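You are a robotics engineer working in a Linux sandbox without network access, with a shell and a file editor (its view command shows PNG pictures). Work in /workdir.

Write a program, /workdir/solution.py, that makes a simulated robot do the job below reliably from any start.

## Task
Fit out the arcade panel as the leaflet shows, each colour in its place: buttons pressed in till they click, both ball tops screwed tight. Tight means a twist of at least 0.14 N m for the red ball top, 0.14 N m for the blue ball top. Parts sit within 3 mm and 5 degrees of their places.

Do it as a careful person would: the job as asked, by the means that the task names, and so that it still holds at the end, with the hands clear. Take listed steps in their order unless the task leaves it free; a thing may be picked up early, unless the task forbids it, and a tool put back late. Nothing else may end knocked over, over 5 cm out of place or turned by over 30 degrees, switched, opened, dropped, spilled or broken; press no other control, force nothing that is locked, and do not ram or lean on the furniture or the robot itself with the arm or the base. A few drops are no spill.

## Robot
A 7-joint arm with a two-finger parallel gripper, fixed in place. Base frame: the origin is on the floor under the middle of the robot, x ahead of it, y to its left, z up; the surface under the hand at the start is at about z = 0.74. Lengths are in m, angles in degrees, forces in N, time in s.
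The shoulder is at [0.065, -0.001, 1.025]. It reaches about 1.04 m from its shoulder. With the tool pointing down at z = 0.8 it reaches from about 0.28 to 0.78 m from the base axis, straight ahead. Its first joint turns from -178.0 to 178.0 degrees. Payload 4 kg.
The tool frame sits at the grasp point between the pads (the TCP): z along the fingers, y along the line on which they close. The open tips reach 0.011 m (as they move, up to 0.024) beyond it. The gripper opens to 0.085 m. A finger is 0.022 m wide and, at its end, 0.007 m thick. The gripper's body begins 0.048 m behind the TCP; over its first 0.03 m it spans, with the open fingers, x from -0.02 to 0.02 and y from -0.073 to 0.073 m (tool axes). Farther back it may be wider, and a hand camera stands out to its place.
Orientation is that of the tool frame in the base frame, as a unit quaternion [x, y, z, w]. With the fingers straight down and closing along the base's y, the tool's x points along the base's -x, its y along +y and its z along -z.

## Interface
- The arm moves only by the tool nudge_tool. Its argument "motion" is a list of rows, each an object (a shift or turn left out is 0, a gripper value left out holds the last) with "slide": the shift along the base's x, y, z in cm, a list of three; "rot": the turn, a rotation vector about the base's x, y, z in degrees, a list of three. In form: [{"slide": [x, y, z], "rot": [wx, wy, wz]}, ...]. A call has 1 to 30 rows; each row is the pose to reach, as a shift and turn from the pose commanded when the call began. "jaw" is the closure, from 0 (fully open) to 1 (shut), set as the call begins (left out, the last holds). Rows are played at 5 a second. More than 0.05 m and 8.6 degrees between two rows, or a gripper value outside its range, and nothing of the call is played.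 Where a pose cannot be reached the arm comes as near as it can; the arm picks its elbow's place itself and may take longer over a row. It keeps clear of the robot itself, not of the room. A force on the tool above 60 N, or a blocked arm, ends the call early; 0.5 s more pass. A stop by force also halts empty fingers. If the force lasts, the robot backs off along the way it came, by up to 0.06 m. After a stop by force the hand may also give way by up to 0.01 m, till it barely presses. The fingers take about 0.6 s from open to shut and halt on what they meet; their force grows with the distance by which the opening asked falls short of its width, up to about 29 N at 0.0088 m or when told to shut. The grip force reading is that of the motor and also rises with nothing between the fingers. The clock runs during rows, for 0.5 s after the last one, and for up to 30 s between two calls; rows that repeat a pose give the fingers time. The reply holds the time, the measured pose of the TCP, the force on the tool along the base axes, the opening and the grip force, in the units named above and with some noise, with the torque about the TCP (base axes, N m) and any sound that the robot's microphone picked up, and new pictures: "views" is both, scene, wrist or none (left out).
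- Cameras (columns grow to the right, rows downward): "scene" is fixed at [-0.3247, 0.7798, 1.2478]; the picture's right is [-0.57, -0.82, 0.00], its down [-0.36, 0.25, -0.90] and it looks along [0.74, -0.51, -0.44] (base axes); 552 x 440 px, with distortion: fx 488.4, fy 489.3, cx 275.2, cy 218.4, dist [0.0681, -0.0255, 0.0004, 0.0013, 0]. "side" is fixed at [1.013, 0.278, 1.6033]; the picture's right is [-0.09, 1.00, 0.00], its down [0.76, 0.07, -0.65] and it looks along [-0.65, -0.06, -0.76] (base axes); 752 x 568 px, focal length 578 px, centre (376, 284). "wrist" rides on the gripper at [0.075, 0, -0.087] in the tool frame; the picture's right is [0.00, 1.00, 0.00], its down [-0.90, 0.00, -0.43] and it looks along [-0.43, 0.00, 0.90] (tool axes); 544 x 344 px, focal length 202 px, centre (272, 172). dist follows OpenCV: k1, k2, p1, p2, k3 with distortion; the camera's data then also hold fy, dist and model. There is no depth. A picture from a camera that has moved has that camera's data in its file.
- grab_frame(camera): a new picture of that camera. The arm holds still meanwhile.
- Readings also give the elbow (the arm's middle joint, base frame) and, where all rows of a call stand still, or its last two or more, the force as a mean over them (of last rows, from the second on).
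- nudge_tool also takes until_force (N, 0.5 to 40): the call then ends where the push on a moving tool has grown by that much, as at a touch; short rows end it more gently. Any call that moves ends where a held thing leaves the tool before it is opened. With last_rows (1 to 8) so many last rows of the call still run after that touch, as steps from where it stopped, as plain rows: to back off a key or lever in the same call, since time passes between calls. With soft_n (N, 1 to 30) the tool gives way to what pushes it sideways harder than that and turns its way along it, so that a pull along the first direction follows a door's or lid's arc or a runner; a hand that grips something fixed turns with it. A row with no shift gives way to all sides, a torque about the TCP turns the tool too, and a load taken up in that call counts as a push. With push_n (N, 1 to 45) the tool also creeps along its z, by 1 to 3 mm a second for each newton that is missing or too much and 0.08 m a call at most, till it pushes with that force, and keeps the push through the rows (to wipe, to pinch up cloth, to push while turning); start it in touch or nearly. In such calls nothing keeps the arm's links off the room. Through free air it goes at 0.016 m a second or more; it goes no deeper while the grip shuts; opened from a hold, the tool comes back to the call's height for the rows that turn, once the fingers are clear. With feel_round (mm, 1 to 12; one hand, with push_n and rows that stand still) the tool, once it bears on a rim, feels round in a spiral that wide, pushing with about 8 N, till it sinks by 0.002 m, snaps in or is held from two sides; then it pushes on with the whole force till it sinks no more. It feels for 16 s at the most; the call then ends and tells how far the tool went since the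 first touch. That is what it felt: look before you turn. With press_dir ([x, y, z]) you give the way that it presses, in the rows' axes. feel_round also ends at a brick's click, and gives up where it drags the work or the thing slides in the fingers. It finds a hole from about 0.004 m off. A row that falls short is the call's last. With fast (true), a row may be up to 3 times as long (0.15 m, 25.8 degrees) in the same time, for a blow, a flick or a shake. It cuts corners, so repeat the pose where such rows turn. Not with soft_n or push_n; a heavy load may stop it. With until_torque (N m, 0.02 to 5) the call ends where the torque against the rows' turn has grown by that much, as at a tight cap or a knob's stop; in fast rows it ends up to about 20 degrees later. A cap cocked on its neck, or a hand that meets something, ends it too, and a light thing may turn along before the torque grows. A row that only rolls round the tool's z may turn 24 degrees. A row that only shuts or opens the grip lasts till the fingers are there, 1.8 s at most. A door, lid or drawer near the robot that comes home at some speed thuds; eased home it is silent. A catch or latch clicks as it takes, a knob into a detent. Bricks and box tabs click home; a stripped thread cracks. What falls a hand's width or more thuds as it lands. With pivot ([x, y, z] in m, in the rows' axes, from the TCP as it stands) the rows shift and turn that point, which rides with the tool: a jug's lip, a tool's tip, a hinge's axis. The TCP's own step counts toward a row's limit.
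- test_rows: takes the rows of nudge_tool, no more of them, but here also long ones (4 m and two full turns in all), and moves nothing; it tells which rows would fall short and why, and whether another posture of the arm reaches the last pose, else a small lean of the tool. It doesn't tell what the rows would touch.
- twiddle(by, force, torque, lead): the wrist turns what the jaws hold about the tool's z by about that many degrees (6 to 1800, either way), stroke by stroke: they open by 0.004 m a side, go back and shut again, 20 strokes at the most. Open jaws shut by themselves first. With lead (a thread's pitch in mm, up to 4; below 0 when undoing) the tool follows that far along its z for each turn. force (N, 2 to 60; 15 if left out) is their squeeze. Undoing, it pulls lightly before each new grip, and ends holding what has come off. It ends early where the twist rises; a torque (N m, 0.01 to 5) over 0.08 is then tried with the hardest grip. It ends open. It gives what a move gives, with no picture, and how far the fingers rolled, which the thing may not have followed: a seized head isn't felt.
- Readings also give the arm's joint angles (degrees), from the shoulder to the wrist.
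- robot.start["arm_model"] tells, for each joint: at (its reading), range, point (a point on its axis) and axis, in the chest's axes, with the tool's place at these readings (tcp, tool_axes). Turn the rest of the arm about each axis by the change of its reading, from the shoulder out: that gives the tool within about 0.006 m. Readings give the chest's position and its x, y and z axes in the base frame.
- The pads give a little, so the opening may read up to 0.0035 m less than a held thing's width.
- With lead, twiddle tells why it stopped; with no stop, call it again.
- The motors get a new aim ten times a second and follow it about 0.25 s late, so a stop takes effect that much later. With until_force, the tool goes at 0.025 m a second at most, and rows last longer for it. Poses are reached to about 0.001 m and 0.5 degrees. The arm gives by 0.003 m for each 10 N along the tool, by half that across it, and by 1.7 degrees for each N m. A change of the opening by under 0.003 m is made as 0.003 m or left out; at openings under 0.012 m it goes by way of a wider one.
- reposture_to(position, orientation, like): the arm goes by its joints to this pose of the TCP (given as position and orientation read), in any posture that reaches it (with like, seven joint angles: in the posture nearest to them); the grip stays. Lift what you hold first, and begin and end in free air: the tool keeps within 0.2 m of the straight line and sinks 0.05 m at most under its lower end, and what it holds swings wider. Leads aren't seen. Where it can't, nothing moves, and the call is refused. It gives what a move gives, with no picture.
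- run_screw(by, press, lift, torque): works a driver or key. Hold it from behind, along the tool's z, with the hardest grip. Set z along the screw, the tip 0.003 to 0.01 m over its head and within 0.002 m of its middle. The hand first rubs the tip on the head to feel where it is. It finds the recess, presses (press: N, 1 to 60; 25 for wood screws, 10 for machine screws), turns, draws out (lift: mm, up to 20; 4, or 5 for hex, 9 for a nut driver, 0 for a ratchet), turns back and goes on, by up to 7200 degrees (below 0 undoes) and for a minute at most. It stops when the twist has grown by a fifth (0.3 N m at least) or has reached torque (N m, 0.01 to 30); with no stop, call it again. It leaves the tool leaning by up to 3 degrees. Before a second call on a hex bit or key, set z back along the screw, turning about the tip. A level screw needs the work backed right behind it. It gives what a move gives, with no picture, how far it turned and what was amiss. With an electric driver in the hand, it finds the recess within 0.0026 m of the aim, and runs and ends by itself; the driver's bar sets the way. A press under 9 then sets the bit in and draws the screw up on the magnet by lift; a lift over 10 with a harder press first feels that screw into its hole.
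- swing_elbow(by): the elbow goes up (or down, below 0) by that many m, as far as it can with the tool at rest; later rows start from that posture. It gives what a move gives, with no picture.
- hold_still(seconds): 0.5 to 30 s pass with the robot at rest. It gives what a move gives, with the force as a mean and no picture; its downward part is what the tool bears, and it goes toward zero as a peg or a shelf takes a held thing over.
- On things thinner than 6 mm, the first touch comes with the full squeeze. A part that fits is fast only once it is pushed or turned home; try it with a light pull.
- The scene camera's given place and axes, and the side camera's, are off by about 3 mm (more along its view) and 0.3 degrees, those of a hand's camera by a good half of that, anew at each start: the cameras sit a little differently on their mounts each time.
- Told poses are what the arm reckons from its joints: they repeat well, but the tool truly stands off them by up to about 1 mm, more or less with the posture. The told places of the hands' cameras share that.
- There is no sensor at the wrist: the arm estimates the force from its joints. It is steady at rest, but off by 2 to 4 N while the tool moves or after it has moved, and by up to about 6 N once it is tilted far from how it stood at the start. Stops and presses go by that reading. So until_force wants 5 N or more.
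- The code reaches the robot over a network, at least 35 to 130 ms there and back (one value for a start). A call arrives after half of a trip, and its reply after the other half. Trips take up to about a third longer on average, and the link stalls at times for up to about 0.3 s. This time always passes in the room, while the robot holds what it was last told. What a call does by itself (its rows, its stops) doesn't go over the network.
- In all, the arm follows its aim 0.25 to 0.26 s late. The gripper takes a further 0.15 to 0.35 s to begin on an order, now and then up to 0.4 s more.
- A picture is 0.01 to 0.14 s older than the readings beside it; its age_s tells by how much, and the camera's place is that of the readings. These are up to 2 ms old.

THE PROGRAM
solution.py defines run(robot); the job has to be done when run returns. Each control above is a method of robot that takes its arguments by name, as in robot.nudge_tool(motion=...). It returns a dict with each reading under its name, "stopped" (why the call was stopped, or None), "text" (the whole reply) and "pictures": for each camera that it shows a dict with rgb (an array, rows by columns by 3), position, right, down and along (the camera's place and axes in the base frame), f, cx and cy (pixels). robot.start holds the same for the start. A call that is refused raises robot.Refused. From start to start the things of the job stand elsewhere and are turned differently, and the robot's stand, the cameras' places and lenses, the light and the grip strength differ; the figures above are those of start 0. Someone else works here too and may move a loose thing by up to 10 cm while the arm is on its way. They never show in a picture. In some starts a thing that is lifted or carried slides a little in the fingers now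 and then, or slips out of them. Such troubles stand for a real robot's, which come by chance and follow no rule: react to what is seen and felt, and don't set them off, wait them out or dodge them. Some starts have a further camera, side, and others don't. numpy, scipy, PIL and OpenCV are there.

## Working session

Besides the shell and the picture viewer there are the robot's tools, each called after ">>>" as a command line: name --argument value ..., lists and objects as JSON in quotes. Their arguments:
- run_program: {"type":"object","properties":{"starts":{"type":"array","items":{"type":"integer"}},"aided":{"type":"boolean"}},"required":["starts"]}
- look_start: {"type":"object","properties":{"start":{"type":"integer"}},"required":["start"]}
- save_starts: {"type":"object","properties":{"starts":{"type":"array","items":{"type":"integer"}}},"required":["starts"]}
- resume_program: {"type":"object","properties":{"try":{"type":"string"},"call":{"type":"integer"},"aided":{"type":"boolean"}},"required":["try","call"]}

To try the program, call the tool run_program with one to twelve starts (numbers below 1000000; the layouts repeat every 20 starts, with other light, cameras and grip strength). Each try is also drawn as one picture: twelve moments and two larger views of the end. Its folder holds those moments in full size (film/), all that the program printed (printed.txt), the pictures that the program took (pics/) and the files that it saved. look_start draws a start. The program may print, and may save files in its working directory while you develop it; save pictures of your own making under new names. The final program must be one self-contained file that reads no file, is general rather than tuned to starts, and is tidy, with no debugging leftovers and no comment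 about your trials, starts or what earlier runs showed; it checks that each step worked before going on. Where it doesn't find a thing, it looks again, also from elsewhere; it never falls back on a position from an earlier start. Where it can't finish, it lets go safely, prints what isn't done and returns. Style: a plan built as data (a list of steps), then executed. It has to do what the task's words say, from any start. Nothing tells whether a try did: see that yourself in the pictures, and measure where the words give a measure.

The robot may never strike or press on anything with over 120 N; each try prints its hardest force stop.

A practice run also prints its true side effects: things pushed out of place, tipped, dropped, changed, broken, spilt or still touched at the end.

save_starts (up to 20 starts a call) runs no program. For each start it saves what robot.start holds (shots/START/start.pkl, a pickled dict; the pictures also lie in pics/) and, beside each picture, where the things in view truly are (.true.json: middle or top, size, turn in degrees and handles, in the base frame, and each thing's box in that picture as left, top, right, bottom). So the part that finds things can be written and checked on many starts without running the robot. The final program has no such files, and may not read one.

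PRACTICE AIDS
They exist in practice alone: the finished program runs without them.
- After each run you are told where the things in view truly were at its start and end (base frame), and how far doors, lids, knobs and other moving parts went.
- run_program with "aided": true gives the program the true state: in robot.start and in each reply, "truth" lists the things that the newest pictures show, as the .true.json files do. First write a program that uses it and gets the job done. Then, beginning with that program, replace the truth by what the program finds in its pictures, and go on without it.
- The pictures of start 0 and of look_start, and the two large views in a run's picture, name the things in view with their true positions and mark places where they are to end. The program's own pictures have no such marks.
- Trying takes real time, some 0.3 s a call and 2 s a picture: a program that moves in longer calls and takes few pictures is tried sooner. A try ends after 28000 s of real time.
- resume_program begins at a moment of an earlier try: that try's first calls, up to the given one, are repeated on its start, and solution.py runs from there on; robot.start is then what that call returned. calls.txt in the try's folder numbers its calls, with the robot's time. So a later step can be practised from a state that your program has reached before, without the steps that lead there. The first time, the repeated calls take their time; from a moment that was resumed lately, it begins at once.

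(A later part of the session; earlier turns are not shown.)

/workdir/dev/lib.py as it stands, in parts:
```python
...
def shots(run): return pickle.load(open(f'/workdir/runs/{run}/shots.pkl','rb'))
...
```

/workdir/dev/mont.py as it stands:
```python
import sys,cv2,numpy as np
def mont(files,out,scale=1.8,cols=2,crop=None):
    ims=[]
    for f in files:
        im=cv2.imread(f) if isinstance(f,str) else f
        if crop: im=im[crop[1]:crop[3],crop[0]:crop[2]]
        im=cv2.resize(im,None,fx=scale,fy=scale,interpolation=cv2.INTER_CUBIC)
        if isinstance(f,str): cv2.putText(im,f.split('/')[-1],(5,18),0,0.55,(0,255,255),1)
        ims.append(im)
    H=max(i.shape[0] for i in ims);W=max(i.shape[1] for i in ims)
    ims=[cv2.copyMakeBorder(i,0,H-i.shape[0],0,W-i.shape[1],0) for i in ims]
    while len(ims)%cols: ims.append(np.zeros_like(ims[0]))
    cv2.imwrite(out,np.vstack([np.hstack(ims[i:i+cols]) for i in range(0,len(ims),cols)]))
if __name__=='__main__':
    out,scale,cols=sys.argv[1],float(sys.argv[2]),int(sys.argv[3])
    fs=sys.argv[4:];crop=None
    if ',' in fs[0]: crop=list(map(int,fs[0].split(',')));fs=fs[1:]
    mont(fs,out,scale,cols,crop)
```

>>> run_program --starts '[22,23,24,25,26,27,28,29,30,31,32,35]' --aided true

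```text
start 22: the program ran to its end; ended at 46 s after 32 calls; force stops 0; side effects: none; picture: runs/008_start22/film.png
truly, at the start (base frame, m): shaft sleeve middle [0.275, 0.316, 0.778], turned 45.0 degrees; dust disc middle [0.228, 0.362, 0.774], turned 45.0 degrees; shaft sleeve middle [0.401, 0.19, 0.778], turned 45.0 degrees; dust disc middle [0.447, 0.143, 0.774], turned 45.0 degrees; red arcade button middle [0.65, 0.141, 0.771], turned 45.0 degrees; yellow arcade button middle [0.551, 0.042, 0.771], turned 45.0 degrees; green arcade button middle [0.601, -0.007, 0.771], turned 45.0 degrees; blue arcade button middle [0.338, 0.253, 0.771], turned 45.0 degrees; white arcade button middle [0.65, 0.042, 0.771], turned 45.0 degrees; purple arcade button middle [0.077, 0.516, 0.771], turned 45.0 degrees; green arcade button middle [0.176, 0.615, 0.771], turned 45.0 degrees; white arcade button middle [0.176, 0.516, 0.771], turned 45.0 degrees; red arcade button middle [0.127, 0.565, 0.771], turned 45.0 degrees; yellow arcade button middle [0.127, 0.466, 0.771], turned 45.0 degrees; purple arcade button middle [0.7, 0.092, 0.771], turned 45.0 degrees; blue arcade button middle [0.601, 0.092, 0.771], turned 45.0 degrees
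truly, at the end (base frame, m): shaft sleeve middle [0.275, 0.316, 0.778], turned 45.0 degrees; dust disc middle [0.228, 0.362, 0.774], turned 45.0 degrees; shaft sleeve middle [0.401, 0.19, 0.778], turned 45.0 degrees; dust disc middle [0.447, 0.143, 0.774], turned 45.0 degrees; red arcade button middle [0.65, 0.141, 0.771], turned 45.0 degrees; yellow arcade button middle [0.551, 0.042, 0.771], turned 45.0 degrees; green arcade button middle [0.601, -0.007, 0.771], turned 45.0 degrees; blue arcade button middle [0.338, 0.253, 0.771], turned 45.0 degrees; white arcade button middle [0.65, 0.042, 0.771], turned 45.0 degrees; purple arcade button middle [0.077, 0.516, 0.771], turned 45.0 degrees; green arcade button middle [0.176, 0.615, 0.771], turned 45.0 degrees; white arcade button middle [0.176, 0.516, 0.771], turned 45.0 degrees; red arcade button middle [0.127, 0.565, 0.771], turned 45.0 degrees; yellow arcade button middle [0.127, 0.466, 0.771], turned 45.0 degrees; purple arcade button middle [0.7, 0.092, 0.771], turned 45.0 degrees; blue arcade button middle [0.601, 0.092, 0.771], turned 45.0 degrees
over 7.9 9 None [43.0, 24.0, 0.4, 75.6, -0.1, 80.4, 2.2]
leaf 9.9 12 None [39.3, 4.2, -2.5, 112.1, -6.8, 18.9, 8.9]
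right 12.5 15 None [13.7, 35.2, 7.7, 66.3, -4.5, 78.7, 38.7]
cal0 14.6 18 None [32.7, 34.6, 5.2, 82.8, -3.2, 62.6, 18.3]
cal1 17.8 22 None [48.3, 38.2, 28.1, 79.9, -18.3, 66.4, -62.9]
cal2 19.8 25 None [59.7, 33.1, 15.7, 86.6, -9.4, 61.7, -41.7]
cal3 23.1 29 None [49.0, 36.0, -6.8, 80.6, 4.7, 63.8, 33.2]
cal4 25.2 31 None [39.2, 36.5, -17.5, 81.5, 11.5, 63.6, 76.6]
left 28.4 35 None [77.4, 32.5, 1.0, 71.0, -0.6, 76.5, -31.4]
white 31.7 39 None [66.0, 41.7, -19.4, 83.7, 15.3, 57.5, 46.0]
ball 36.1 44 None [76.6, 29.7, 3.6, 108.3, -2.4, 42.1, -27.0]
sleeve 37.8 46 None [58.2, 25.2, 3.1, 117.1, -2.1, 37.6, -8.8]
touch 0.023600000000000065 [-1.6, -0.4, 2.7]

start 23: the program ran to its end; ended at 48 s after 32 calls; force stops 0; side effects: none; picture: runs/008_start23/film.png
truly, at the start (base frame, m): shaft sleeve middle [0.275, 0.316, 0.778], turned 45.0 degrees; dust disc middle [0.228, 0.362, 0.774], turned 45.0 degrees; shaft sleeve middle [0.401, 0.19, 0.778], turned 45.0 degrees; dust disc middle [0.447, 0.143, 0.774], turned 45.0 degrees; red arcade button middle [0.65, 0.141, 0.771], turned 45.0 degrees; yellow arcade button middle [0.551, 0.042, 0.771], turned 45.0 degrees; green arcade button middle [0.601, -0.008, 0.771], turned 45.0 degrees; blue arcade button middle [0.338, 0.253, 0.771], turned 45.0 degrees; white arcade button middle [0.65, 0.042, 0.771], turned 45.0 degrees; purple arcade button middle [0.078, 0.516, 0.771], turned 45.0 degrees; green arcade button middle [0.177, 0.615, 0.771], turned 45.0 degrees; white arcade button middle [0.177, 0.516, 0.771], turned 45.0 degrees; red arcade button middle [0.127, 0.565, 0.771], turned 45.0 degrees; yellow arcade button middle [0.127, 0.466, 0.771], turned 45.0 degrees; purple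 arcade button middle [0.7, 0.091, 0.771], turned 45.0 degrees; blue arcade button middle [0.601, 0.091, 0.771], turned 45.0 degrees
truly, at the end (base frame, m): shaft sleeve middle [0.275, 0.316, 0.778], turned 45.0 degrees; dust disc middle [0.228, 0.362, 0.774], turned 45.0 degrees; shaft sleeve middle [0.401, 0.19, 0.778], turned 45.0 degrees; dust disc middle [0.447, 0.143, 0.774], turned 45.0 degrees; red arcade button middle [0.65, 0.141, 0.771], turned 45.0 degrees; yellow arcade button middle [0.551, 0.042, 0.771], turned 45.0 degrees; green arcade button middle [0.601, -0.008, 0.771], turned 45.0 degrees; blue arcade button middle [0.338, 0.253, 0.771], turned 45.0 degrees; white arcade button middle [0.65, 0.042, 0.771], turned 45.0 degrees; purple arcade button middle [0.078, 0.516, 0.771], turned 45.0 degrees; green arcade button middle [0.177, 0.615, 0.771], turned 45.0 degrees; white arcade button middle [0.177, 0.516, 0.771], turned 45.0 degrees; red arcade button middle [0.127, 0.565, 0.771], turned 45.0 degrees; yellow arcade button middle [0.127, 0.466, 0.771], turned 45.0 degrees; purple arcade button middle [0.7, 0.091, 0.771], turned 45.0 degrees; blue arcade button middle [0.601, 0.091, 0.771], turned 45.0 degrees
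over 8.7 10 None [44.1, 23.9, 2.2, 75.6, -1.0, 80.5, 3.2]
leaf 10.8 13 None [40.9, 4.2, -0.7, 111.9, -7.4, 19.1, 9.7]
right 13.6 17 None [13.3, 35.1, 6.9, 66.4, -4.1, 78.6, 38.2]
cal0 15.6 19 None [32.2, 34.5, 4.5, 83.0, -2.8, 62.4, 17.8]
cal1 18.8 23 None [47.8, 38.1, 27.4, 79.8, -18.0, 66.4, -63.2]
cal2 20.7 26 None [60.2, 33.1, 16.7, 86.6, -10.1, 61.8, -41.3]
cal3 23.9 30 None [48.7, 36.1, -7.4, 80.6, 5.2, 63.9, 33.2]
cal4 25.9 33 None [39.1, 36.6, -17.9, 81.4, 11.9, 63.7, 76.2]
left 29.2 37 None [77.3, 32.5, 0.6, 71.0, -0.3, 76.6, -31.8]
white 32.4 40 None [65.7, 41.7, -19.9, 83.9, 15.7, 57.3, 45.6]
ball 36.8 45 None [75.8, 29.7, 2.8, 108.3, -2.0, 42.1, -27.0]
sleeve 38.4 47 None [57.7, 25.3, 2.4, 116.9, -1.7, 37.9, -9.2]
touch 0.023800000000000043 [-0.2, 0.9, 1.1]

start 24: the program ran to its end; ended at 47 s after 32 calls; force stops 0; side effects: none; picture: runs/008_start24/film.png
truly, at the start (base frame, m): shaft sleeve middle [0.275, 0.316, 0.778], turned 45.0 degrees; dust disc middle [0.228, 0.362, 0.774], turned 45.0 degrees; shaft sleeve middle [0.401, 0.19, 0.778], turned 45.0 degrees; dust disc middle [0.447, 0.143, 0.774], turned 45.0 degrees; red arcade button middle [0.65, 0.141, 0.771], turned 45.0 degrees; yellow arcade button middle [0.551, 0.042, 0.771], turned 45.0 degrees; green arcade button middle [0.601, -0.008, 0.771], turned 45.0 degrees; blue arcade button middle [0.338, 0.253, 0.771], turned 45.0 degrees; white arcade button middle [0.65, 0.042, 0.771], turned 45.0 degrees; purple arcade button middle [0.078, 0.516, 0.771], turned 45.0 degrees; green arcade button middle [0.177, 0.615, 0.771], turned 45.0 degrees; white arcade button middle [0.177, 0.516, 0.771], turned 45.0 degrees; red arcade button middle [0.127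, 0.565, 0.771], turned 45.0 degrees; yellow arcade button middle [0.127, 0.466, 0.771], turned 45.0 degrees; purple arcade button middle [0.7, 0.091, 0.771], turned 45.0 degrees; blue arcade button middle [0.601, 0.091, 0.771], turned 45.0 degrees
truly, at the end (base frame, m): shaft sleeve middle [0.275, 0.316, 0.778], turned 45.0 degrees; dust disc middle [0.228, 0.362, 0.774], turned 45.0 degrees; shaft sleeve middle [0.401, 0.19, 0.778], turned 45.0 degrees; dust disc middle [0.447, 0.143, 0.774], turned 45.0 degrees; red arcade button middle [0.65, 0.141, 0.771], turned 45.0 degrees; yellow arcade button middle [0.551, 0.042, 0.771], turned 45.0 degrees; green arcade button middle [0.601, -0.008, 0.771], turned 45.0 degrees; blue arcade button middle [0.338, 0.253, 0.771], turned 45.0 degrees; white arcade button middle [0.65, 0.042, 0.771], turned 45.0 degrees; purple arcade button middle [0.078, 0.516, 0.771], turned 45.0 degrees; green arcade button middle [0.177, 0.615, 0.771], turned 45.0 degrees; white arcade button middle [0.177, 0.516, 0.771], turned 45.0 degrees; red arcade button middle [0.127, 0.565, 0.771], turned 45.0 degrees; yellow arcade button middle [0.127, 0.466, 0.771], turned 45.0 degrees; purple arcade button middle [0.7, 0.091, 0.771], turned 45.0 degrees; blue arcade button middle [0.601, 0.091, 0.771], turned 45.0 degrees
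over 8.3 9 None [43.5, 24.0, 1.3, 75.6, -0.6, 80.4, 2.7]
leaf 10.4 12 None [40.2, 4.2, -1.5, 111.9, -6.9, 19.3, 9.0]
right 13.1 15 None [14.2, 35.3, 8.6, 66.3, -5.1, 78.9, 38.8]
cal0 15.2 18 None [33.1, 34.7, 6.0, 82.6, -3.9, 62.9, 18.5]
cal1 18.5 22 None [47.8, 38.2, 27.3, 79.6, -17.9, 66.8, -63.4]
cal2 20.6 25 None [60.2, 33.0, 16.7, 86.8, -10.2, 61.5, -40.9]
cal3 23.9 29 None [48.5, 36.0, -7.3, 80.6, 4.9, 63.7, 33.1]
cal4 26.0 32 None [38.9, 36.6, -17.9, 81.4, 11.7, 63.7, 76.2]
left 29.3 36 None [77.2, 32.4, 0.6, 71.2, -0.5, 76.4, -31.5]
white 32.5 40 None [65.9, 41.7, -19.5, 83.9, 15.4, 57.2, 45.6]
ball 37.0 45 None [76.0, 29.7, 3.2, 108.3, -2.6, 42.2, -26.5]
sleeve 38.7 48 None [58.1, 25.3, 2.9, 117.1, -2.1, 37.6, -8.8]
touch 0.02410000000000001 [0.1, -0.3, 2.0]

start 25: the program ran to its end; ended at 49 s after 32 calls; force stops 0; side effects: none; picture: runs/008_start25/film.png
truly, at the start (base frame, m): shaft sleeve middle [0.275, 0.316, 0.778], turned 45.0 degrees; dust disc middle [0.228, 0.362, 0.774], turned 45.0 degrees; shaft sleeve middle [0.401, 0.19, 0.778], turned 45.0 degrees; dust disc middle [0.447, 0.143, 0.774], turned 45.0 degrees; red arcade button middle [0.65, 0.141, 0.771], turned 45.0 degrees; yellow arcade button middle [0.551, 0.042, 0.771], turned 45.0 degrees; green arcade button middle [0.601, -0.008, 0.771], turned 45.0 degrees; blue arcade button middle [0.338, 0.253, 0.771], turned 45.0 degrees; white arcade button middle [0.65, 0.042, 0.771], turned 45.0 degrees; purple arcade button middle [0.078, 0.516, 0.771], turned 45.0 degrees; green arcade button middle [0.177, 0.615, 0.771], turned 45.0 degrees; white arcade button middle [0.177, 0.516, 0.771], turned 45.0 degrees; red arcade button middle [0.127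, 0.565, 0.771], turned 45.0 degrees; yellow arcade button middle [0.127, 0.466, 0.771], turned 45.0 degrees; purple arcade button middle [0.7, 0.091, 0.771], turned 45.0 degrees; blue arcade button middle [0.601, 0.091, 0.771], turned 45.0 degrees
truly, at the end (base frame, m): shaft sleeve middle [0.275, 0.316, 0.778], turned 45.0 degrees; dust disc middle [0.228, 0.362, 0.774], turned 45.0 degrees; shaft sleeve middle [0.401, 0.19, 0.778], turned 45.0 degrees; dust disc middle [0.447, 0.143, 0.774], turned 45.0 degrees; red arcade button middle [0.65, 0.141, 0.771], turned 45.0 degrees; yellow arcade button middle [0.551, 0.042, 0.771], turned 45.0 degrees; green arcade button middle [0.601, -0.008, 0.771], turned 45.0 degrees; blue arcade button middle [0.338, 0.253, 0.771], turned 45.0 degrees; white arcade button middle [0.65, 0.042, 0.771], turned 45.0 degrees; purple arcade button middle [0.078, 0.516, 0.771], turned 45.0 degrees; green arcade button middle [0.177, 0.615, 0.771], turned 45.0 degrees; white arcade button middle [0.177, 0.516, 0.771], turned 45.0 degrees; red arcade button middle [0.127, 0.565, 0.771], turned 45.0 degrees; yellow arcade button middle [0.127, 0.466, 0.771], turned 45.0 degrees; purple arcade button middle [0.7, 0.091, 0.771], turned 45.0 degrees; blue arcade button middle [0.601, 0.091, 0.771], turned 45.0 degrees
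over 8.4 9 None [44.0, 24.1, 2.0, 75.4, -0.9, 80.7, 3.0]
leaf 10.6 12 None [40.3, 4.2, -1.0, 112.0, -8.3, 19.1, 10.6]
right 13.5 16 None [13.4, 35.3, 7.0, 66.0, -4.0, 79.1, 38.0]
cal0 15.7 19 None [32.3, 34.8, 4.6, 82.4, -2.8, 63.2, 17.6]
cal1 19.1 23 None [47.8, 38.0, 27.4, 79.9, -18.0, 66.3, -63.1]
cal2 21.2 25 None [60.3, 33.0, 16.8, 86.9, -10.2, 61.6, -41.1]
cal3 24.6 29 None [48.4, 35.9, -7.4, 80.9, 4.8, 63.5, 33.4]
cal4 26.8 32 None [39.3, 36.6, -17.6, 81.3, 11.8, 63.8, 76.4]
left 30.1 35 None [77.5, 32.5, 0.9, 71.0, -0.4, 76.6, -31.6]
white 33.5 38 None [65.7, 41.7, -19.8, 83.8, 15.4, 57.3, 45.9]
ball 38.1 43 None [76.1, 29.7, 3.2, 108.5, -2.5, 42.0, -26.7]
sleeve 39.9 44 None [58.0, 25.2, 2.9, 117.0, -2.2, 37.9, -8.8]
touch 0.023700000000000054 [1.2, -1.2, 2.5]

start 26: the program ran to its end; ended at 45 s after 32 calls; force stops 0; side effects: none; picture: runs/008_start26/film.png
truly, at the start (base frame, m): shaft sleeve middle [0.275, 0.316, 0.778], turned 45.0 degrees; dust disc middle [0.228, 0.362, 0.774], turned 45.0 degrees; shaft sleeve middle [0.401, 0.19, 0.778], turned 45.0 degrees; dust disc middle [0.447, 0.143, 0.774], turned 45.0 degrees; red arcade button middle [0.65, 0.141, 0.771], turned 45.0 degrees; yellow arcade button middle [0.551, 0.042, 0.771], turned 45.0 degrees; green arcade button middle [0.601, -0.008, 0.771], turned 45.0 degrees; blue arcade button middle [0.338, 0.253, 0.771], turned 45.0 degrees; white arcade button middle [0.65, 0.042, 0.771], turned 45.0 degrees; purple arcade button middle [0.078, 0.516, 0.771], turned 45.0 degrees; green arcade button middle [0.177, 0.615, 0.771], turned 45.0 degrees; white arcade button middle [0.177, 0.516, 0.771], turned 45.0 degrees; red arcade button middle [0.127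, 0.565, 0.771], turned 45.0 degrees; yellow arcade button middle [0.127, 0.466, 0.771], turned 45.0 degrees; purple arcade button middle [0.7, 0.091, 0.771], turned 45.0 degrees; blue arcade button middle [0.601, 0.091, 0.771], turned 45.0 degrees
truly, at the end (base frame, m): shaft sleeve middle [0.275, 0.316, 0.778], turned 45.0 degrees; dust disc middle [0.228, 0.362, 0.774], turned 45.0 degrees; shaft sleeve middle [0.401, 0.19, 0.778], turned 45.0 degrees; dust disc middle [0.447, 0.143, 0.774], turned 45.0 degrees; red arcade button middle [0.65, 0.141, 0.771], turned 45.0 degrees; yellow arcade button middle [0.551, 0.042, 0.771], turned 45.0 degrees; green arcade button middle [0.601, -0.008, 0.771], turned 45.0 degrees; blue arcade button middle [0.338, 0.253, 0.771], turned 45.0 degrees; white arcade button middle [0.65, 0.042, 0.771], turned 45.0 degrees; purple arcade button middle [0.078, 0.516, 0.771], turned 45.0 degrees; green arcade button middle [0.177, 0.615, 0.771], turned 45.0 degrees; white arcade button middle [0.177, 0.516, 0.771], turned 45.0 degrees; red arcade button middle [0.127, 0.565, 0.771], turned 45.0 degrees; yellow arcade button middle [0.127, 0.466, 0.771], turned 45.0 degrees; purple arcade button middle [0.7, 0.091, 0.771], turned 45.0 degrees; blue arcade button middle [0.601, 0.091, 0.771], turned 45.0 degrees
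over 6.4 7 None [43.4, 24.1, 1.2, 75.6, -0.7, 80.4, 3.0]
leaf 8.5 10 None [40.1, 4.2, -1.6, 111.9, -6.8, 19.2, 9.2]
right 11.2 14 None [14.1, 35.2, 8.5, 66.3, -5.2, 78.8, 38.7]
cal0 13.3 17 None [33.1, 34.7, 5.9, 82.6, -3.8, 62.9, 18.4]
cal1 16.6 21 None [47.6, 38.1, 27.1, 79.8, -18.0, 66.4, -63.2]
cal2 18.6 24 None [60.1, 33.1, 16.6, 86.7, -10.1, 61.8, -41.3]
cal3 22.0 29 None [48.5, 36.1, -7.4, 80.6, 5.1, 63.8, 33.1]
cal4 24.1 32 None [39.1, 36.5, -17.7, 81.4, 11.6, 63.7, 76.4]
left 27.4 36 None [77.5, 32.4, 0.9, 71.1, -0.4, 76.4, -31.8]
white 30.7 40 None [65.9, 41.5, -19.6, 84.2, 15.6, 56.9, 45.6]
ball 35.3 45 None [76.3, 29.7, 3.2, 108.4, -2.4, 42.1, -26.9]
sleeve 37.0 48 None [58.0, 25.3, 2.9, 117.0, -2.1, 37.9, -9.0]
touch 0.02400000000000002 [1.1, -1.1, 0.9]

start 27: the program ran to its end; ended at 46 s after 32 calls; force stops 0; side effects: none; picture: runs/008_start27/film.png
truly, at the start (base frame, m): shaft sleeve middle [0.275, 0.316, 0.778], turned 45.0 degrees; dust disc middle [0.228, 0.362, 0.774], turned 45.0 degrees; shaft sleeve middle [0.401, 0.19, 0.778], turned 45.0 degrees; dust disc middle [0.447, 0.143, 0.774], turned 45.0 degrees; red arcade button middle [0.65, 0.141, 0.771], turned 45.0 degrees; yellow arcade button middle [0.551, 0.042, 0.771], turned 45.0 degrees; green arcade button middle [0.601, -0.008, 0.771], turned 45.0 degrees; blue arcade button middle [0.338, 0.253, 0.771], turned 45.0 degrees; white arcade button middle [0.65, 0.042, 0.771], turned 45.0 degrees; purple arcade button middle [0.078, 0.516, 0.771], turned 45.0 degrees; green arcade button middle [0.177, 0.615, 0.771], turned 45.0 degrees; white arcade button middle [0.177, 0.516, 0.771], turned 45.0 degrees; red arcade button middle [0.127,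 0.565, 0.771], turned 45.0 degrees; yellow arcade button middle [0.127, 0.466, 0.771], turned 45.0 degrees; purple arcade button middle [0.7, 0.091, 0.771], turned 45.0 degrees; blue arcade button middle [0.601, 0.091, 0.771], turned 45.0 degrees
truly, at the end (base frame, m): shaft sleeve middle [0.275, 0.316, 0.778], turned 45.0 degrees; dust disc middle [0.228, 0.362, 0.774], turned 45.0 degrees; shaft sleeve middle [0.401, 0.19, 0.778], turned 45.0 degrees; dust disc middle [0.447, 0.143, 0.774], turned 45.0 degrees; red arcade button middle [0.65, 0.141, 0.771], turned 45.0 degrees; yellow arcade button middle [0.551, 0.042, 0.771], turned 45.0 degrees; green arcade button middle [0.601, -0.008, 0.771], turned 45.0 degrees; blue arcade button middle [0.338, 0.253, 0.771], turned 45.0 degrees; white arcade button middle [0.65, 0.042, 0.771], turned 45.0 degrees; purple arcade button middle [0.078, 0.516, 0.771], turned 45.0 degrees; green arcade button middle [0.177, 0.615, 0.771], turned 45.0 degrees; white arcade button middle [0.177, 0.516, 0.771], turned 45.0 degrees; red arcade button middle [0.127, 0.565, 0.771], turned 45.0 degrees; yellow arcade button middle [0.127, 0.466, 0.771], turned 45.0 degrees; purple arcade button middle [0.7, 0.091, 0.771], turned 45.0 degrees; blue arcade button middle [0.601, 0.091, 0.771], turned 45.0 degrees
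over 6.1 7 None [42.9, 23.9, 0.5, 75.7, -0.5, 80.3, 2.9]
leaf 8.3 10 None [39.5, 4.2, -2.2, 112.1, -6.9, 18.8, 8.9]
right 11.2 14 None [13.6, 35.3, 7.9, 66.3, -4.8, 78.8, 38.8]
cal0 13.3 17 None [32.7, 34.6, 5.3, 82.7, -3.5, 62.8, 18.4]
cal1 16.7 21 None [48.1, 38.2, 28.3, 79.9, -18.8, 66.5, -62.6]
cal2 18.8 24 None [59.7, 33.0, 16.0, 86.7, -9.8, 61.6, -41.6]
cal3 22.1 28 None [49.2, 36.0, -6.4, 80.6, 4.4, 63.8, 33.7]
cal4 24.3 31 None [38.8, 36.7, -18.4, 81.4, 12.1, 63.8, 75.9]
left 27.6 36 None [78.0, 32.6, 1.7, 70.6, -0.8, 76.9, -31.3]
white 30.9 39 None [66.4, 41.6, -18.9, 83.8, 14.9, 57.3, 46.3]
ball 35.5 45 None [75.2, 29.6, 2.1, 108.5, -1.9, 42.0, -27.0]
sleeve 37.2 47 None [58.5, 25.2, 3.8, 117.1, -3.1, 37.8, -7.6]
touch 0.023700000000000054 [1.2, -1.8, 2.3]

start 28: the program ran to its end; ended at 47 s after 32 calls; force stops 0; side effects: none; picture: runs/008_start28/film.png
truly, at the start (base frame, m): shaft sleeve middle [0.275, 0.316, 0.778], turned 45.0 degrees; dust disc middle [0.228, 0.362, 0.774], turned 45.0 degrees; shaft sleeve middle [0.401, 0.19, 0.778], turned 45.0 degrees; dust disc middle [0.447, 0.143, 0.774], turned 45.0 degrees; yellow arcade button middle [0.551, 0.042, 0.771], turned 45.0 degrees; green arcade button middle [0.601, -0.008, 0.771], turned 45.0 degrees; blue arcade button middle [0.338, 0.253, 0.771], turned 45.0 degrees; white arcade button middle [0.65, 0.042, 0.771], turned 45.0 degrees; purple arcade button middle [0.078, 0.516, 0.771], turned 45.0 degrees; green arcade button middle [0.177, 0.615, 0.771], turned 45.0 degrees; white arcade button middle [0.177, 0.516, 0.771], turned 45.0 degrees; red arcade button middle [0.127, 0.565, 0.771], turned 45.0 degrees; yellow arcade button middle [0.127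, 0.466, 0.771], turned 45.0 degrees; purple arcade button middle [0.7, 0.091, 0.771], turned 45.0 degrees; blue arcade button middle [0.601, 0.091, 0.771], turned 45.0 degrees; orange arcade button middle [0.226, 0.565, 0.771], turned 45.0 degrees
truly, at the end (base frame, m): shaft sleeve middle [0.275, 0.316, 0.778], turned 45.0 degrees; dust disc middle [0.228, 0.362, 0.774], turned 45.0 degrees; shaft sleeve middle [0.401, 0.19, 0.778], turned 45.0 degrees; dust disc middle [0.447, 0.143, 0.774], turned 45.0 degrees; yellow arcade button middle [0.551, 0.042, 0.771], turned 45.0 degrees; green arcade button middle [0.601, -0.008, 0.771], turned 45.0 degrees; blue arcade button middle [0.338, 0.253, 0.771], turned 45.0 degrees; white arcade button middle [0.65, 0.042, 0.771], turned 45.0 degrees; purple arcade button middle [0.078, 0.516, 0.771], turned 45.0 degrees; green arcade button middle [0.177, 0.615, 0.771], turned 45.0 degrees; white arcade button middle [0.177, 0.516, 0.771], turned 45.0 degrees; red arcade button middle [0.127, 0.565, 0.771], turned 45.0 degrees; yellow arcade button middle [0.127, 0.466, 0.771], turned 45.0 degrees; purple arcade button middle [0.7, 0.091, 0.771], turned 45.0 degrees; blue arcade button middle [0.601, 0.091, 0.771], turned 45.0 degrees; orange arcade button middle [0.226, 0.565, 0.771], turned 45.0 degrees
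over 7.0 9 None [43.0, 24.2, 0.5, 75.4, -0.4, 80.6, 2.8]
leaf 9.2 11 None [39.7, 4.2, -2.1, 111.9, -6.1, 19.2, 8.2]
right 12.0 16 None [13.6, 35.1, 7.8, 66.4, -4.8, 78.7, 38.5]
cal0 14.1 19 None [32.8, 34.7, 5.4, 82.8, -3.4, 62.7, 18.1]
cal1 17.5 23 None [48.1, 38.0, 28.2, 80.2, -18.8, 66.2, -62.5]
cal2 19.6 25 None [59.8, 32.9, 16.0, 86.8, -9.7, 61.5, -41.8]
cal3 23.1 29 None [49.0, 36.0, -6.4, 80.6, 4.2, 63.8, 33.8]
cal4 25.3 32 None [38.7, 36.5, -18.4, 81.6, 12.0, 63.6, 76.0]
left 28.6 36 None [78.3, 32.5, 2.3, 71.0, -1.1, 76.6, -31.4]
white 32.0 40 None [65.6, 41.7, -20.0, 83.9, 15.7, 57.4, 45.3]
ball 36.7 44 None [75.7, 29.7, 2.5, 108.3, -1.9, 42.2, -27.0]
sleeve 38.5 47 None [57.4, 25.3, 2.1, 116.9, -1.5, 37.9, -9.1]
touch 0.0242 [0.8, 0.2, 1.4]

start 29: the program ran to its end; ended at 50 s after 32 calls; force stops 0; side effects: none; picture: runs/008_start29/film.png
truly, at the start (base frame, m): shaft sleeve middle [0.275, 0.316, 0.778], turned 45.0 degrees; dust disc middle [0.228, 0.362, 0.774], turned 45.0 degrees; shaft sleeve middle [0.401, 0.19, 0.778], turned 45.0 degrees; dust disc middle [0.447, 0.143, 0.774], turned 45.0 degrees; red arcade button middle [0.65, 0.141, 0.771], turned 45.0 degrees; yellow arcade button middle [0.551, 0.042, 0.771], turned 45.0 degrees; green arcade button middle [0.601, -0.008, 0.771], turned 45.0 degrees; blue arcade button middle [0.338, 0.253, 0.771], turned 45.0 degrees; white arcade button middle [0.65, 0.042, 0.771], turned 45.0 degrees; purple arcade button middle [0.078, 0.516, 0.771], turned 45.0 degrees; green arcade button middle [0.177, 0.615, 0.771], turned 45.0 degrees; white arcade button middle [0.177, 0.516, 0.771], turned 45.0 degrees; red arcade button middle [0.127, 0.565, 0.771],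 turned 45.0 degrees; yellow arcade button middle [0.127, 0.466, 0.771], turned 45.0 degrees; purple arcade button middle [0.7, 0.091, 0.771], turned 45.0 degrees; blue arcade button middle [0.601, 0.091, 0.771], turned 45.0 degrees
truly, at the end (base frame, m): shaft sleeve middle [0.275, 0.316, 0.778], turned 45.0 degrees; dust disc middle [0.228, 0.362, 0.774], turned 45.0 degrees; shaft sleeve middle [0.401, 0.19, 0.778], turned 45.0 degrees; dust disc middle [0.447, 0.143, 0.774], turned 45.0 degrees; red arcade button middle [0.65, 0.141, 0.771], turned 45.0 degrees; yellow arcade button middle [0.551, 0.042, 0.771], turned 45.0 degrees; green arcade button middle [0.601, -0.008, 0.771], turned 45.0 degrees; blue arcade button middle [0.338, 0.253, 0.771], turned 45.0 degrees; white arcade button middle [0.65, 0.042, 0.771], turned 45.0 degrees; purple arcade button middle [0.078, 0.516, 0.771], turned 45.0 degrees; green arcade button middle [0.177, 0.615, 0.771], turned 45.0 degrees; white arcade button middle [0.177, 0.516, 0.771], turned 45.0 degrees; red arcade button middle [0.127, 0.565, 0.771], turned 45.0 degrees; yellow arcade button middle [0.127, 0.466, 0.771], turned 45.0 degrees; purple arcade button middle [0.7, 0.091, 0.771], turned 45.0 degrees; blue arcade button middle [0.601, 0.091, 0.771], turned 45.0 degrees
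over 8.8 10 None [42.4, 24.1, -0.5, 75.6, 0.1, 80.5, 2.3]
leaf 11.0 13 None [39.1, 4.2, -2.9, 111.9, -5.1, 19.1, 7.0]
right 13.9 17 None [13.2, 35.3, 7.0, 66.1, -4.3, 79.0, 38.3]
cal0 16.1 20 None [32.4, 34.8, 4.6, 82.6, -2.9, 62.8, 17.7]
cal1 19.5 24 None [47.7, 38.0, 27.4, 79.9, -18.2, 66.4, -63.0]
cal2 21.6 28 None [60.2, 33.0, 16.7, 86.9, -10.3, 61.6, -41.0]
cal3 25.0 33 None [48.4, 35.9, -7.4, 80.8, 4.8, 63.6, 33.4]
cal4 27.1 36 None [39.1, 36.5, -17.7, 81.5, 11.6, 63.6, 76.2]
left 30.4 40 None [77.5, 32.5, 0.9, 70.9, -0.5, 76.6, -31.7]
white 33.8 44 None [65.7, 41.5, -19.6, 84.3, 15.3, 56.8, 45.7]
ball 38.3 49 None [75.8, 29.6, 2.9, 108.5, -2.4, 42.0, -26.4]
sleeve 40.1 52 None [57.6, 25.3, 2.5, 117.0, -2.1, 37.7, -8.5]
touch 0.023700000000000054 [-0.5, 0.6, 2.5]

start 30: the program ran to its end; ended at 49 s after 32 calls; force stops 0; side effects: none; picture: runs/008_start30/film.png
truly, at the start (base frame, m): shaft sleeve middle [0.275, 0.316, 0.778], turned 45.0 degrees; dust disc middle [0.228, 0.362, 0.774], turned 45.0 degrees; shaft sleeve middle [0.401, 0.19, 0.778], turned 45.0 degrees; dust disc middle [0.447, 0.143, 0.774], turned 45.0 degrees; red arcade button middle [0.65, 0.141, 0.771], turned 45.0 degrees; yellow arcade button middle [0.551, 0.042, 0.771], turned 45.0 degrees; green arcade button middle [0.601, -0.008, 0.771], turned 45.0 degrees; blue arcade button middle [0.338, 0.253, 0.771], turned 45.0 degrees; white arcade button middle [0.65, 0.042, 0.771], turned 45.0 degrees; purple arcade button middle [0.078, 0.516, 0.771], turned 45.0 degrees; green arcade button middle [0.177, 0.615, 0.771], turned 45.0 degrees; white arcade button middle [0.177, 0.516, 0.771], turned 45.0 degrees; red arcade button middle [0.127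, 0.565, 0.771], turned 45.0 degrees; yellow arcade button middle [0.127, 0.466, 0.771], turned 45.0 degrees; purple arcade button middle [0.7, 0.091, 0.771], turned 45.0 degrees; blue arcade button middle [0.601, 0.091, 0.771], turned 45.0 degrees
truly, at the end (base frame, m): shaft sleeve middle [0.275, 0.316, 0.778], turned 45.0 degrees; dust disc middle [0.228, 0.362, 0.774], turned 45.0 degrees; shaft sleeve middle [0.401, 0.19, 0.778], turned 45.0 degrees; dust disc middle [0.447, 0.143, 0.774], turned 45.0 degrees; red arcade button middle [0.65, 0.141, 0.771], turned 45.0 degrees; yellow arcade button middle [0.551, 0.042, 0.771], turned 45.0 degrees; green arcade button middle [0.601, -0.008, 0.771], turned 45.0 degrees; blue arcade button middle [0.338, 0.253, 0.771], turned 45.0 degrees; white arcade button middle [0.65, 0.042, 0.771], turned 45.0 degrees; purple arcade button middle [0.078, 0.516, 0.771], turned 45.0 degrees; green arcade button middle [0.177, 0.615, 0.771], turned 45.0 degrees; white arcade button middle [0.177, 0.516, 0.771], turned 45.0 degrees; red arcade button middle [0.127, 0.565, 0.771], turned 45.0 degrees; yellow arcade button middle [0.127, 0.466, 0.771], turned 45.0 degrees; purple arcade button middle [0.7, 0.091, 0.771], turned 45.0 degrees; blue arcade button middle [0.601, 0.091, 0.771], turned 45.0 degrees
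over 8.5 8 None [42.7, 24.0, 0.1, 75.7, -0.2, 80.3, 2.7]
leaf 10.7 11 None [38.8, 4.3, -2.7, 111.6, -7.2, 19.6, 9.3]
right 13.5 15 None [13.7, 35.3, 7.5, 66.2, -4.3, 78.9, 38.2]
cal0 15.7 18 None [32.7, 34.8, 5.1, 82.4, -3.0, 63.1, 17.7]
cal1 19.1 23 None [47.9, 38.2, 28.0, 79.8, -18.6, 66.7, -62.6]
cal2 21.3 26 None [59.7, 33.0, 15.8, 86.8, -9.5, 61.5, -41.9]
cal3 24.7 31 None [48.9, 35.9, -6.9, 80.9, 4.7, 63.5, 33.3]
cal4 26.9 33 None [39.4, 36.6, -17.4, 81.1, 11.5, 64.0, 76.3]
left 30.5 38 None [77.5, 32.6, 1.1, 70.8, -0.7, 76.6, -31.5]
white 33.9 42 None [66.0, 41.6, -19.5, 84.0, 15.5, 57.1, 45.5]
ball 38.6 48 None [76.3, 29.7, 3.3, 108.4, -2.2, 42.1, -26.8]
sleeve 40.4 50 None [58.0, 25.3, 2.8, 117.0, -2.0, 37.8, -9.0]
touch 0.023800000000000043 [-2.1, -0.3, -1.6]

start 31: the program ran to its end; ended at 49 s after 32 calls; force stops 0; side effects: none; picture: runs/008_start31/film.png
truly, at the start (base frame, m): shaft sleeve middle [0.275, 0.316, 0.778], turned 45.0 degrees; dust disc middle [0.228, 0.362, 0.774], turned 45.0 degrees; shaft sleeve middle [0.401, 0.19, 0.778], turned 45.0 degrees; dust disc middle [0.447, 0.143, 0.774], turned 45.0 degrees; red arcade button middle [0.65, 0.141, 0.771], turned 45.0 degrees; yellow arcade button middle [0.551, 0.042, 0.771], turned 45.0 degrees; green arcade button middle [0.601, -0.008, 0.771], turned 45.0 degrees; blue arcade button middle [0.338, 0.253, 0.771], turned 45.0 degrees; white arcade button middle [0.65, 0.042, 0.771], turned 45.0 degrees; purple arcade button middle [0.078, 0.516, 0.771], turned 45.0 degrees; green arcade button middle [0.177, 0.615, 0.771], turned 45.0 degrees; white arcade button middle [0.177, 0.516, 0.771], turned 45.0 degrees; red arcade button middle [0.127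, 0.565, 0.771], turned 45.0 degrees; yellow arcade button middle [0.127, 0.466, 0.771], turned 45.0 degrees; purple arcade button middle [0.7, 0.091, 0.771], turned 45.0 degrees; blue arcade button middle [0.601, 0.091, 0.771], turned 45.0 degrees
truly, at the end (base frame, m): shaft sleeve middle [0.275, 0.316, 0.778], turned 45.0 degrees; dust disc middle [0.228, 0.362, 0.774], turned 45.0 degrees; shaft sleeve middle [0.401, 0.19, 0.778], turned 45.0 degrees; dust disc middle [0.447, 0.143, 0.774], turned 45.0 degrees; red arcade button middle [0.65, 0.141, 0.771], turned 45.0 degrees; yellow arcade button middle [0.551, 0.042, 0.771], turned 45.0 degrees; green arcade button middle [0.601, -0.008, 0.771], turned 45.0 degrees; blue arcade button middle [0.338, 0.253, 0.771], turned 45.0 degrees; white arcade button middle [0.65, 0.042, 0.771], turned 45.0 degrees; purple arcade button middle [0.078, 0.516, 0.771], turned 45.0 degrees; green arcade button middle [0.177, 0.615, 0.771], turned 45.0 degrees; white arcade button middle [0.177, 0.516, 0.771], turned 45.0 degrees; red arcade button middle [0.127, 0.565, 0.771], turned 45.0 degrees; yellow arcade button middle [0.127, 0.466, 0.771], turned 45.0 degrees; purple arcade button middle [0.7, 0.091, 0.771], turned 45.0 degrees; blue arcade button middle [0.601, 0.091, 0.771], turned 45.0 degrees
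over 8.8 9 None [42.9, 24.0, 0.3, 75.6, -0.2, 80.4, 2.4]
leaf 11.0 12 None [39.7, 4.2, -2.2, 111.8, -5.5, 19.3, 7.4]
right 13.9 16 None [13.7, 35.2, 7.6, 66.4, -4.4, 78.6, 38.5]
cal0 16.0 18 None [32.7, 34.6, 5.1, 82.9, -3.2, 62.5, 18.2]
cal1 19.4 23 None [48.0, 38.2, 28.1, 79.9, -18.5, 66.5, -62.8]
cal2 21.5 26 None [59.7, 33.0, 15.8, 86.6, -9.4, 61.8, -41.9]
cal3 24.9 31 None [48.5, 36.0, -7.1, 80.7, 4.6, 63.6, 33.9]
cal4 27.0 34 None [38.6, 36.6, -18.9, 81.5, 12.6, 63.7, 75.5]
left 30.4 38 None [77.5, 32.6, 1.2, 70.8, -0.8, 76.6, -31.5]
white 33.8 42 None [66.1, 41.6, -19.4, 83.9, 15.4, 57.2, 45.7]
ball 38.3 48 None [76.0, 29.6, 3.1, 108.4, -2.7, 42.1, -26.2]
sleeve 40.1 50 None [57.8, 25.3, 2.8, 116.9, -2.3, 38.0, -8.4]
touch 0.02429999999999999 [0.1, -1.2, 0.9]

start 32: the program ran to its end; ended at 48 s after 32 calls; force stops 0; side effects: none; picture: runs/008_start32/film.png
truly, at the start (base frame, m): shaft sleeve middle [0.275, 0.316, 0.778], turned 45.0 degrees; dust disc middle [0.228, 0.362, 0.774], turned 45.0 degrees; shaft sleeve middle [0.401, 0.19, 0.778], turned 45.0 degrees; dust disc middle [0.447, 0.143, 0.774], turned 45.0 degrees; red arcade button middle [0.65, 0.141, 0.771], turned 45.0 degrees; yellow arcade button middle [0.551, 0.042, 0.771], turned 45.0 degrees; green arcade button middle [0.601, -0.008, 0.771], turned 45.0 degrees; blue arcade button middle [0.338, 0.253, 0.771], turned 45.0 degrees; white arcade button middle [0.65, 0.042, 0.771], turned 45.0 degrees; purple arcade button middle [0.078, 0.516, 0.771], turned 45.0 degrees; green arcade button middle [0.177, 0.615, 0.771], turned 45.0 degrees; white arcade button middle [0.177, 0.516, 0.771], turned 45.0 degrees; red arcade button middle [0.127,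 0.565, 0.771], turned 45.0 degrees; yellow arcade button middle [0.127, 0.466, 0.771], turned 45.0 degrees; purple arcade button middle [0.7, 0.091, 0.771], turned 45.0 degrees; blue arcade button middle [0.601, 0.091, 0.771], turned 45.0 degrees
truly, at the end (base frame, m): shaft sleeve middle [0.275, 0.316, 0.778], turned 45.0 degrees; dust disc middle [0.228, 0.362, 0.774], turned 45.0 degrees; shaft sleeve middle [0.401, 0.19, 0.778], turned 45.0 degrees; dust disc middle [0.447, 0.143, 0.774], turned 45.0 degrees; yellow arcade button middle [0.551, 0.042, 0.771], turned 45.0 degrees; green arcade button middle [0.601, -0.008, 0.771], turned 45.0 degrees; blue arcade button middle [0.338, 0.253, 0.771], turned 45.0 degrees; white arcade button middle [0.65, 0.042, 0.771], turned 45.0 degrees; purple arcade button middle [0.078, 0.516, 0.771], turned 45.0 degrees; green arcade button middle [0.177, 0.615, 0.771], turned 45.0 degrees; white arcade button middle [0.177, 0.516, 0.771], turned 45.0 degrees; red arcade button middle [0.127, 0.565, 0.771], turned 45.0 degrees; yellow arcade button middle [0.127, 0.466, 0.771], turned 45.0 degrees; purple arcade button middle [0.7, 0.091, 0.771], turned 45.0 degrees; blue arcade button middle [0.601, 0.091, 0.771], turned 45.0 degrees; orange arcade button middle [0.226, 0.565, 0.771], turned 45.0 degrees
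over 7.7 9 None [42.8, 24.0, 0.2, 75.6, -0.1, 80.4, 2.4]
leaf 9.9 11 None [39.2, 4.2, -2.5, 111.9, -6.6, 19.1, 8.8]
right 12.8 15 None [13.5, 35.2, 7.5, 66.2, -4.6, 78.8, 38.7]
cal0 14.9 18 None [32.5, 34.6, 5.0, 82.8, -3.3, 62.6, 18.4]
cal1 18.3 22 None [48.1, 38.2, 27.9, 79.7, -18.2, 66.6, -63.2]
cal2 20.5 25 None [59.5, 33.0, 15.5, 86.5, -9.2, 61.8, -41.8]
cal3 23.9 29 None [48.8, 35.9, -6.9, 81.0, 4.7, 63.3, 33.7]
cal4 26.0 32 None [38.8, 36.8, -18.7, 81.3, 12.6, 63.9, 75.5]
left 29.4 36 None [77.7, 32.5, 1.2, 71.0, -0.6, 76.6, -31.5]
white 32.8 40 None [66.1, 41.6, -19.4, 83.8, 15.5, 57.3, 45.5]
ball 37.4 46 None [76.3, 29.7, 3.3, 108.3, -2.4, 42.2, -26.7]
sleeve 39.1 48 None [58.1, 25.3, 2.9, 116.9, -2.0, 37.9, -8.8]
touch 0.02400000000000002 [-0.4, 0.8, 1.8]

start 35: the program ran to its end; ended at 47 s after 32 calls; force stops 0; side effects: none; picture: runs/008_start35/film.png
truly, at the start (base frame, m): shaft sleeve middle [0.275, 0.316, 0.778], turned 45.0 degrees; dust disc middle [0.228, 0.362, 0.774], turned 45.0 degrees; shaft sleeve middle [0.401, 0.19, 0.778], turned 45.0 degrees; dust disc middle [0.447, 0.143, 0.774], turned 45.0 degrees; red arcade button middle [0.65, 0.141, 0.771], turned 45.0 degrees; yellow arcade button middle [0.551, 0.042, 0.771], turned 45.0 degrees; green arcade button middle [0.601, -0.007, 0.771], turned 45.0 degrees; blue arcade button middle [0.338, 0.253, 0.771], turned 45.0 degrees; white arcade button middle [0.65, 0.042, 0.771], turned 45.0 degrees; purple arcade button middle [0.077, 0.516, 0.771], turned 45.0 degrees; green arcade button middle [0.176, 0.615, 0.771], turned 45.0 degrees; white arcade button middle [0.176, 0.516, 0.771], turned 45.0 degrees; red arcade button middle [0.127, 0.565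, 0.771], turned 45.0 degrees; yellow arcade button middle [0.127, 0.466, 0.771], turned 45.0 degrees; purple arcade button middle [0.7, 0.092, 0.771], turned 45.0 degrees; blue arcade button middle [0.601, 0.092, 0.771], turned 45.0 degrees
truly, at the end (base frame, m): shaft sleeve middle [0.275, 0.316, 0.778], turned 45.0 degrees; dust disc middle [0.228, 0.362, 0.774], turned 45.0 degrees; shaft sleeve middle [0.401, 0.19, 0.778], turned 45.0 degrees; dust disc middle [0.447, 0.143, 0.774], turned 45.0 degrees; red arcade button middle [0.65, 0.141, 0.771], turned 45.0 degrees; yellow arcade button middle [0.551, 0.042, 0.771], turned 45.0 degrees; green arcade button middle [0.601, -0.007, 0.771], turned 45.0 degrees; blue arcade button middle [0.338, 0.253, 0.771], turned 45.0 degrees; white arcade button middle [0.65, 0.042, 0.771], turned 45.0 degrees; purple arcade button middle [0.077, 0.516, 0.771], turned 45.0 degrees; green arcade button middle [0.176, 0.615, 0.771], turned 45.0 degrees; white arcade button middle [0.176, 0.516, 0.771], turned 45.0 degrees; red arcade button middle [0.127, 0.565, 0.771], turned 45.0 degrees; yellow arcade button middle [0.127, 0.466, 0.771], turned 45.0 degrees; purple arcade button middle [0.7, 0.092, 0.771], turned 45.0 degrees; blue arcade button middle [0.601, 0.092, 0.771], turned 45.0 degrees
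over 7.2 9 None [43.0, 24.1, 0.4, 75.5, -0.2, 80.5, 2.5]
leaf 9.3 12 None [39.2, 4.2, -2.5, 111.9, -6.9, 19.1, 9.2]
right 12.2 16 None [13.6, 35.2, 7.8, 66.3, -4.8, 78.9, 38.4]
cal0 14.3 18 None [32.6, 34.7, 5.3, 82.6, -3.6, 62.9, 18.1]
cal1 17.7 23 None [48.2, 38.1, 28.2, 80.2, -18.7, 66.2, -62.6]
cal2 20.0 26 None [59.7, 33.0, 15.9, 86.7, -9.6, 61.6, -41.5]
cal3 23.3 31 None [48.8, 35.9, -6.8, 80.7, 4.4, 63.7, 33.8]
cal4 25.4 34 None [38.6, 36.5, -18.7, 81.6, 12.3, 63.6, 75.8]
left 28.8 38 None [77.8, 32.5, 1.4, 71.0, -0.7, 76.5, -31.3]
white 32.1 42 None [66.2, 41.6, -19.2, 83.8, 15.3, 57.3, 45.8]
ball 36.6 47 None [76.2, 29.6, 3.3, 108.6, -2.6, 41.7, -26.4]
sleeve 38.5 50 None [57.8, 25.2, 2.9, 117.1, -2.4, 37.5, -8.3]
touch 0.023600000000000065 [0.2, 0.1, 2.0]
```

```bash
cd /workdir; for d in runs/008*; do echo $d; tail -n 2 $d/printed.txt; done
```

```text
runs/008_start22
sleeve 37.8 46 None [58.2, 25.2, 3.1, 117.1, -2.1, 37.6, -8.8]
touch 0.023600000000000065 [-1.6, -0.4, 2.7]
runs/008_start23
sleeve 38.4 47 None [57.7, 25.3, 2.4, 116.9, -1.7, 37.9, -9.2]
touch 0.023800000000000043 [-0.2, 0.9, 1.1]
runs/008_start24
sleeve 38.7 48 None [58.1, 25.3, 2.9, 117.1, -2.1, 37.6, -8.8]
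touch 0.02410000000000001 [0.1, -0.3, 2.0]
runs/008_start25
sleeve 39.9 44 None [58.0, 25.2, 2.9, 117.0, -2.2, 37.9, -8.8]
touch 0.023700000000000054 [1.2, -1.2, 2.5]
runs/008_start26
sleeve 37.0 48 None [58.0, 25.3, 2.9, 117.0, -2.1, 37.9, -9.0]
touch 0.02400000000000002 [1.1, -1.1, 0.9]
runs/008_start27
sleeve 37.2 47 None [58.5, 25.2, 3.8, 117.1, -3.1, 37.8, -7.6]
touch 0.023700000000000054 [1.2, -1.8, 2.3]
runs/008_start28
sleeve 38.5 47 None [57.4, 25.3, 2.1, 116.9, -1.5, 37.9, -9.1]
touch 0.0242 [0.8, 0.2, 1.4]
runs/008_start29
sleeve 40.1 52 None [57.6, 25.3, 2.5, 117.0, -2.1, 37.7, -8.5]
touch 0.023700000000000054 [-0.5, 0.6, 2.5]
runs/008_start30
sleeve 40.4 50 None [58.0, 25.3, 2.8, 117.0, -2.0, 37.8, -9.0]
touch 0.023800000000000043 [-2.1, -0.3, -1.6]
runs/008_start31
sleeve 40.1 50 None [57.8, 25.3, 2.8, 116.9, -2.3, 38.0, -8.4]
touch 0.02429999999999999 [0.1, -1.2, 0.9]
runs/008_start32
sleeve 39.1 48 None [58.1, 25.3, 2.9, 116.9, -2.0, 37.9, -8.8]
touch 0.02400000000000002 [-0.4, 0.8, 1.8]
runs/008_start35
sleeve 38.5 50 None [57.8, 25.2, 2.9, 117.1, -2.4, 37.5, -8.3]
touch 0.023600000000000065 [0.2, 0.1, 2.0]
```

```bash
cd /workdir/dev && cat > across.py <<'E'
import sys,pickle,cv2,glob
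from mont import mont
pat,name,scale,cols=sys.argv[1],sys.argv[2],float(sys.argv[3]),int(sys.argv[4]); crop=list(map(int,sys.argv[5].split(','))) if len(sys.argv)>5 else None
ims=[]
for d in sorted(glob.glob(f'/workdir/runs/{pat}')):
    for s in pickle.load(open(d+'/shots.pkl','rb')):
        if s['name']==name:
            im=s['pic']['rgb'][:,:,::-1]
            if crop: im=im[crop[1]:crop[3],crop[0]:crop[2]]
            im=cv2.resize(im,None,fx=scale,fy=scale,interpolation=cv2.INTER_CUBIC)
            cv2.putText(im,d.split('start')[-1],(5,18),0,0.55,(0,255,255),1); ims.append(im)
mont(ims,'/workdir/pics/m1.png',1,cols)
E
python3 across.py '008*' over 1.1 3 0,0,544,240; cp ../pics/m1.png ../pics/m2.png; python3 across.py '008*' leaf 1.1 3 0,0,544,260
```

```text
(no output)
```

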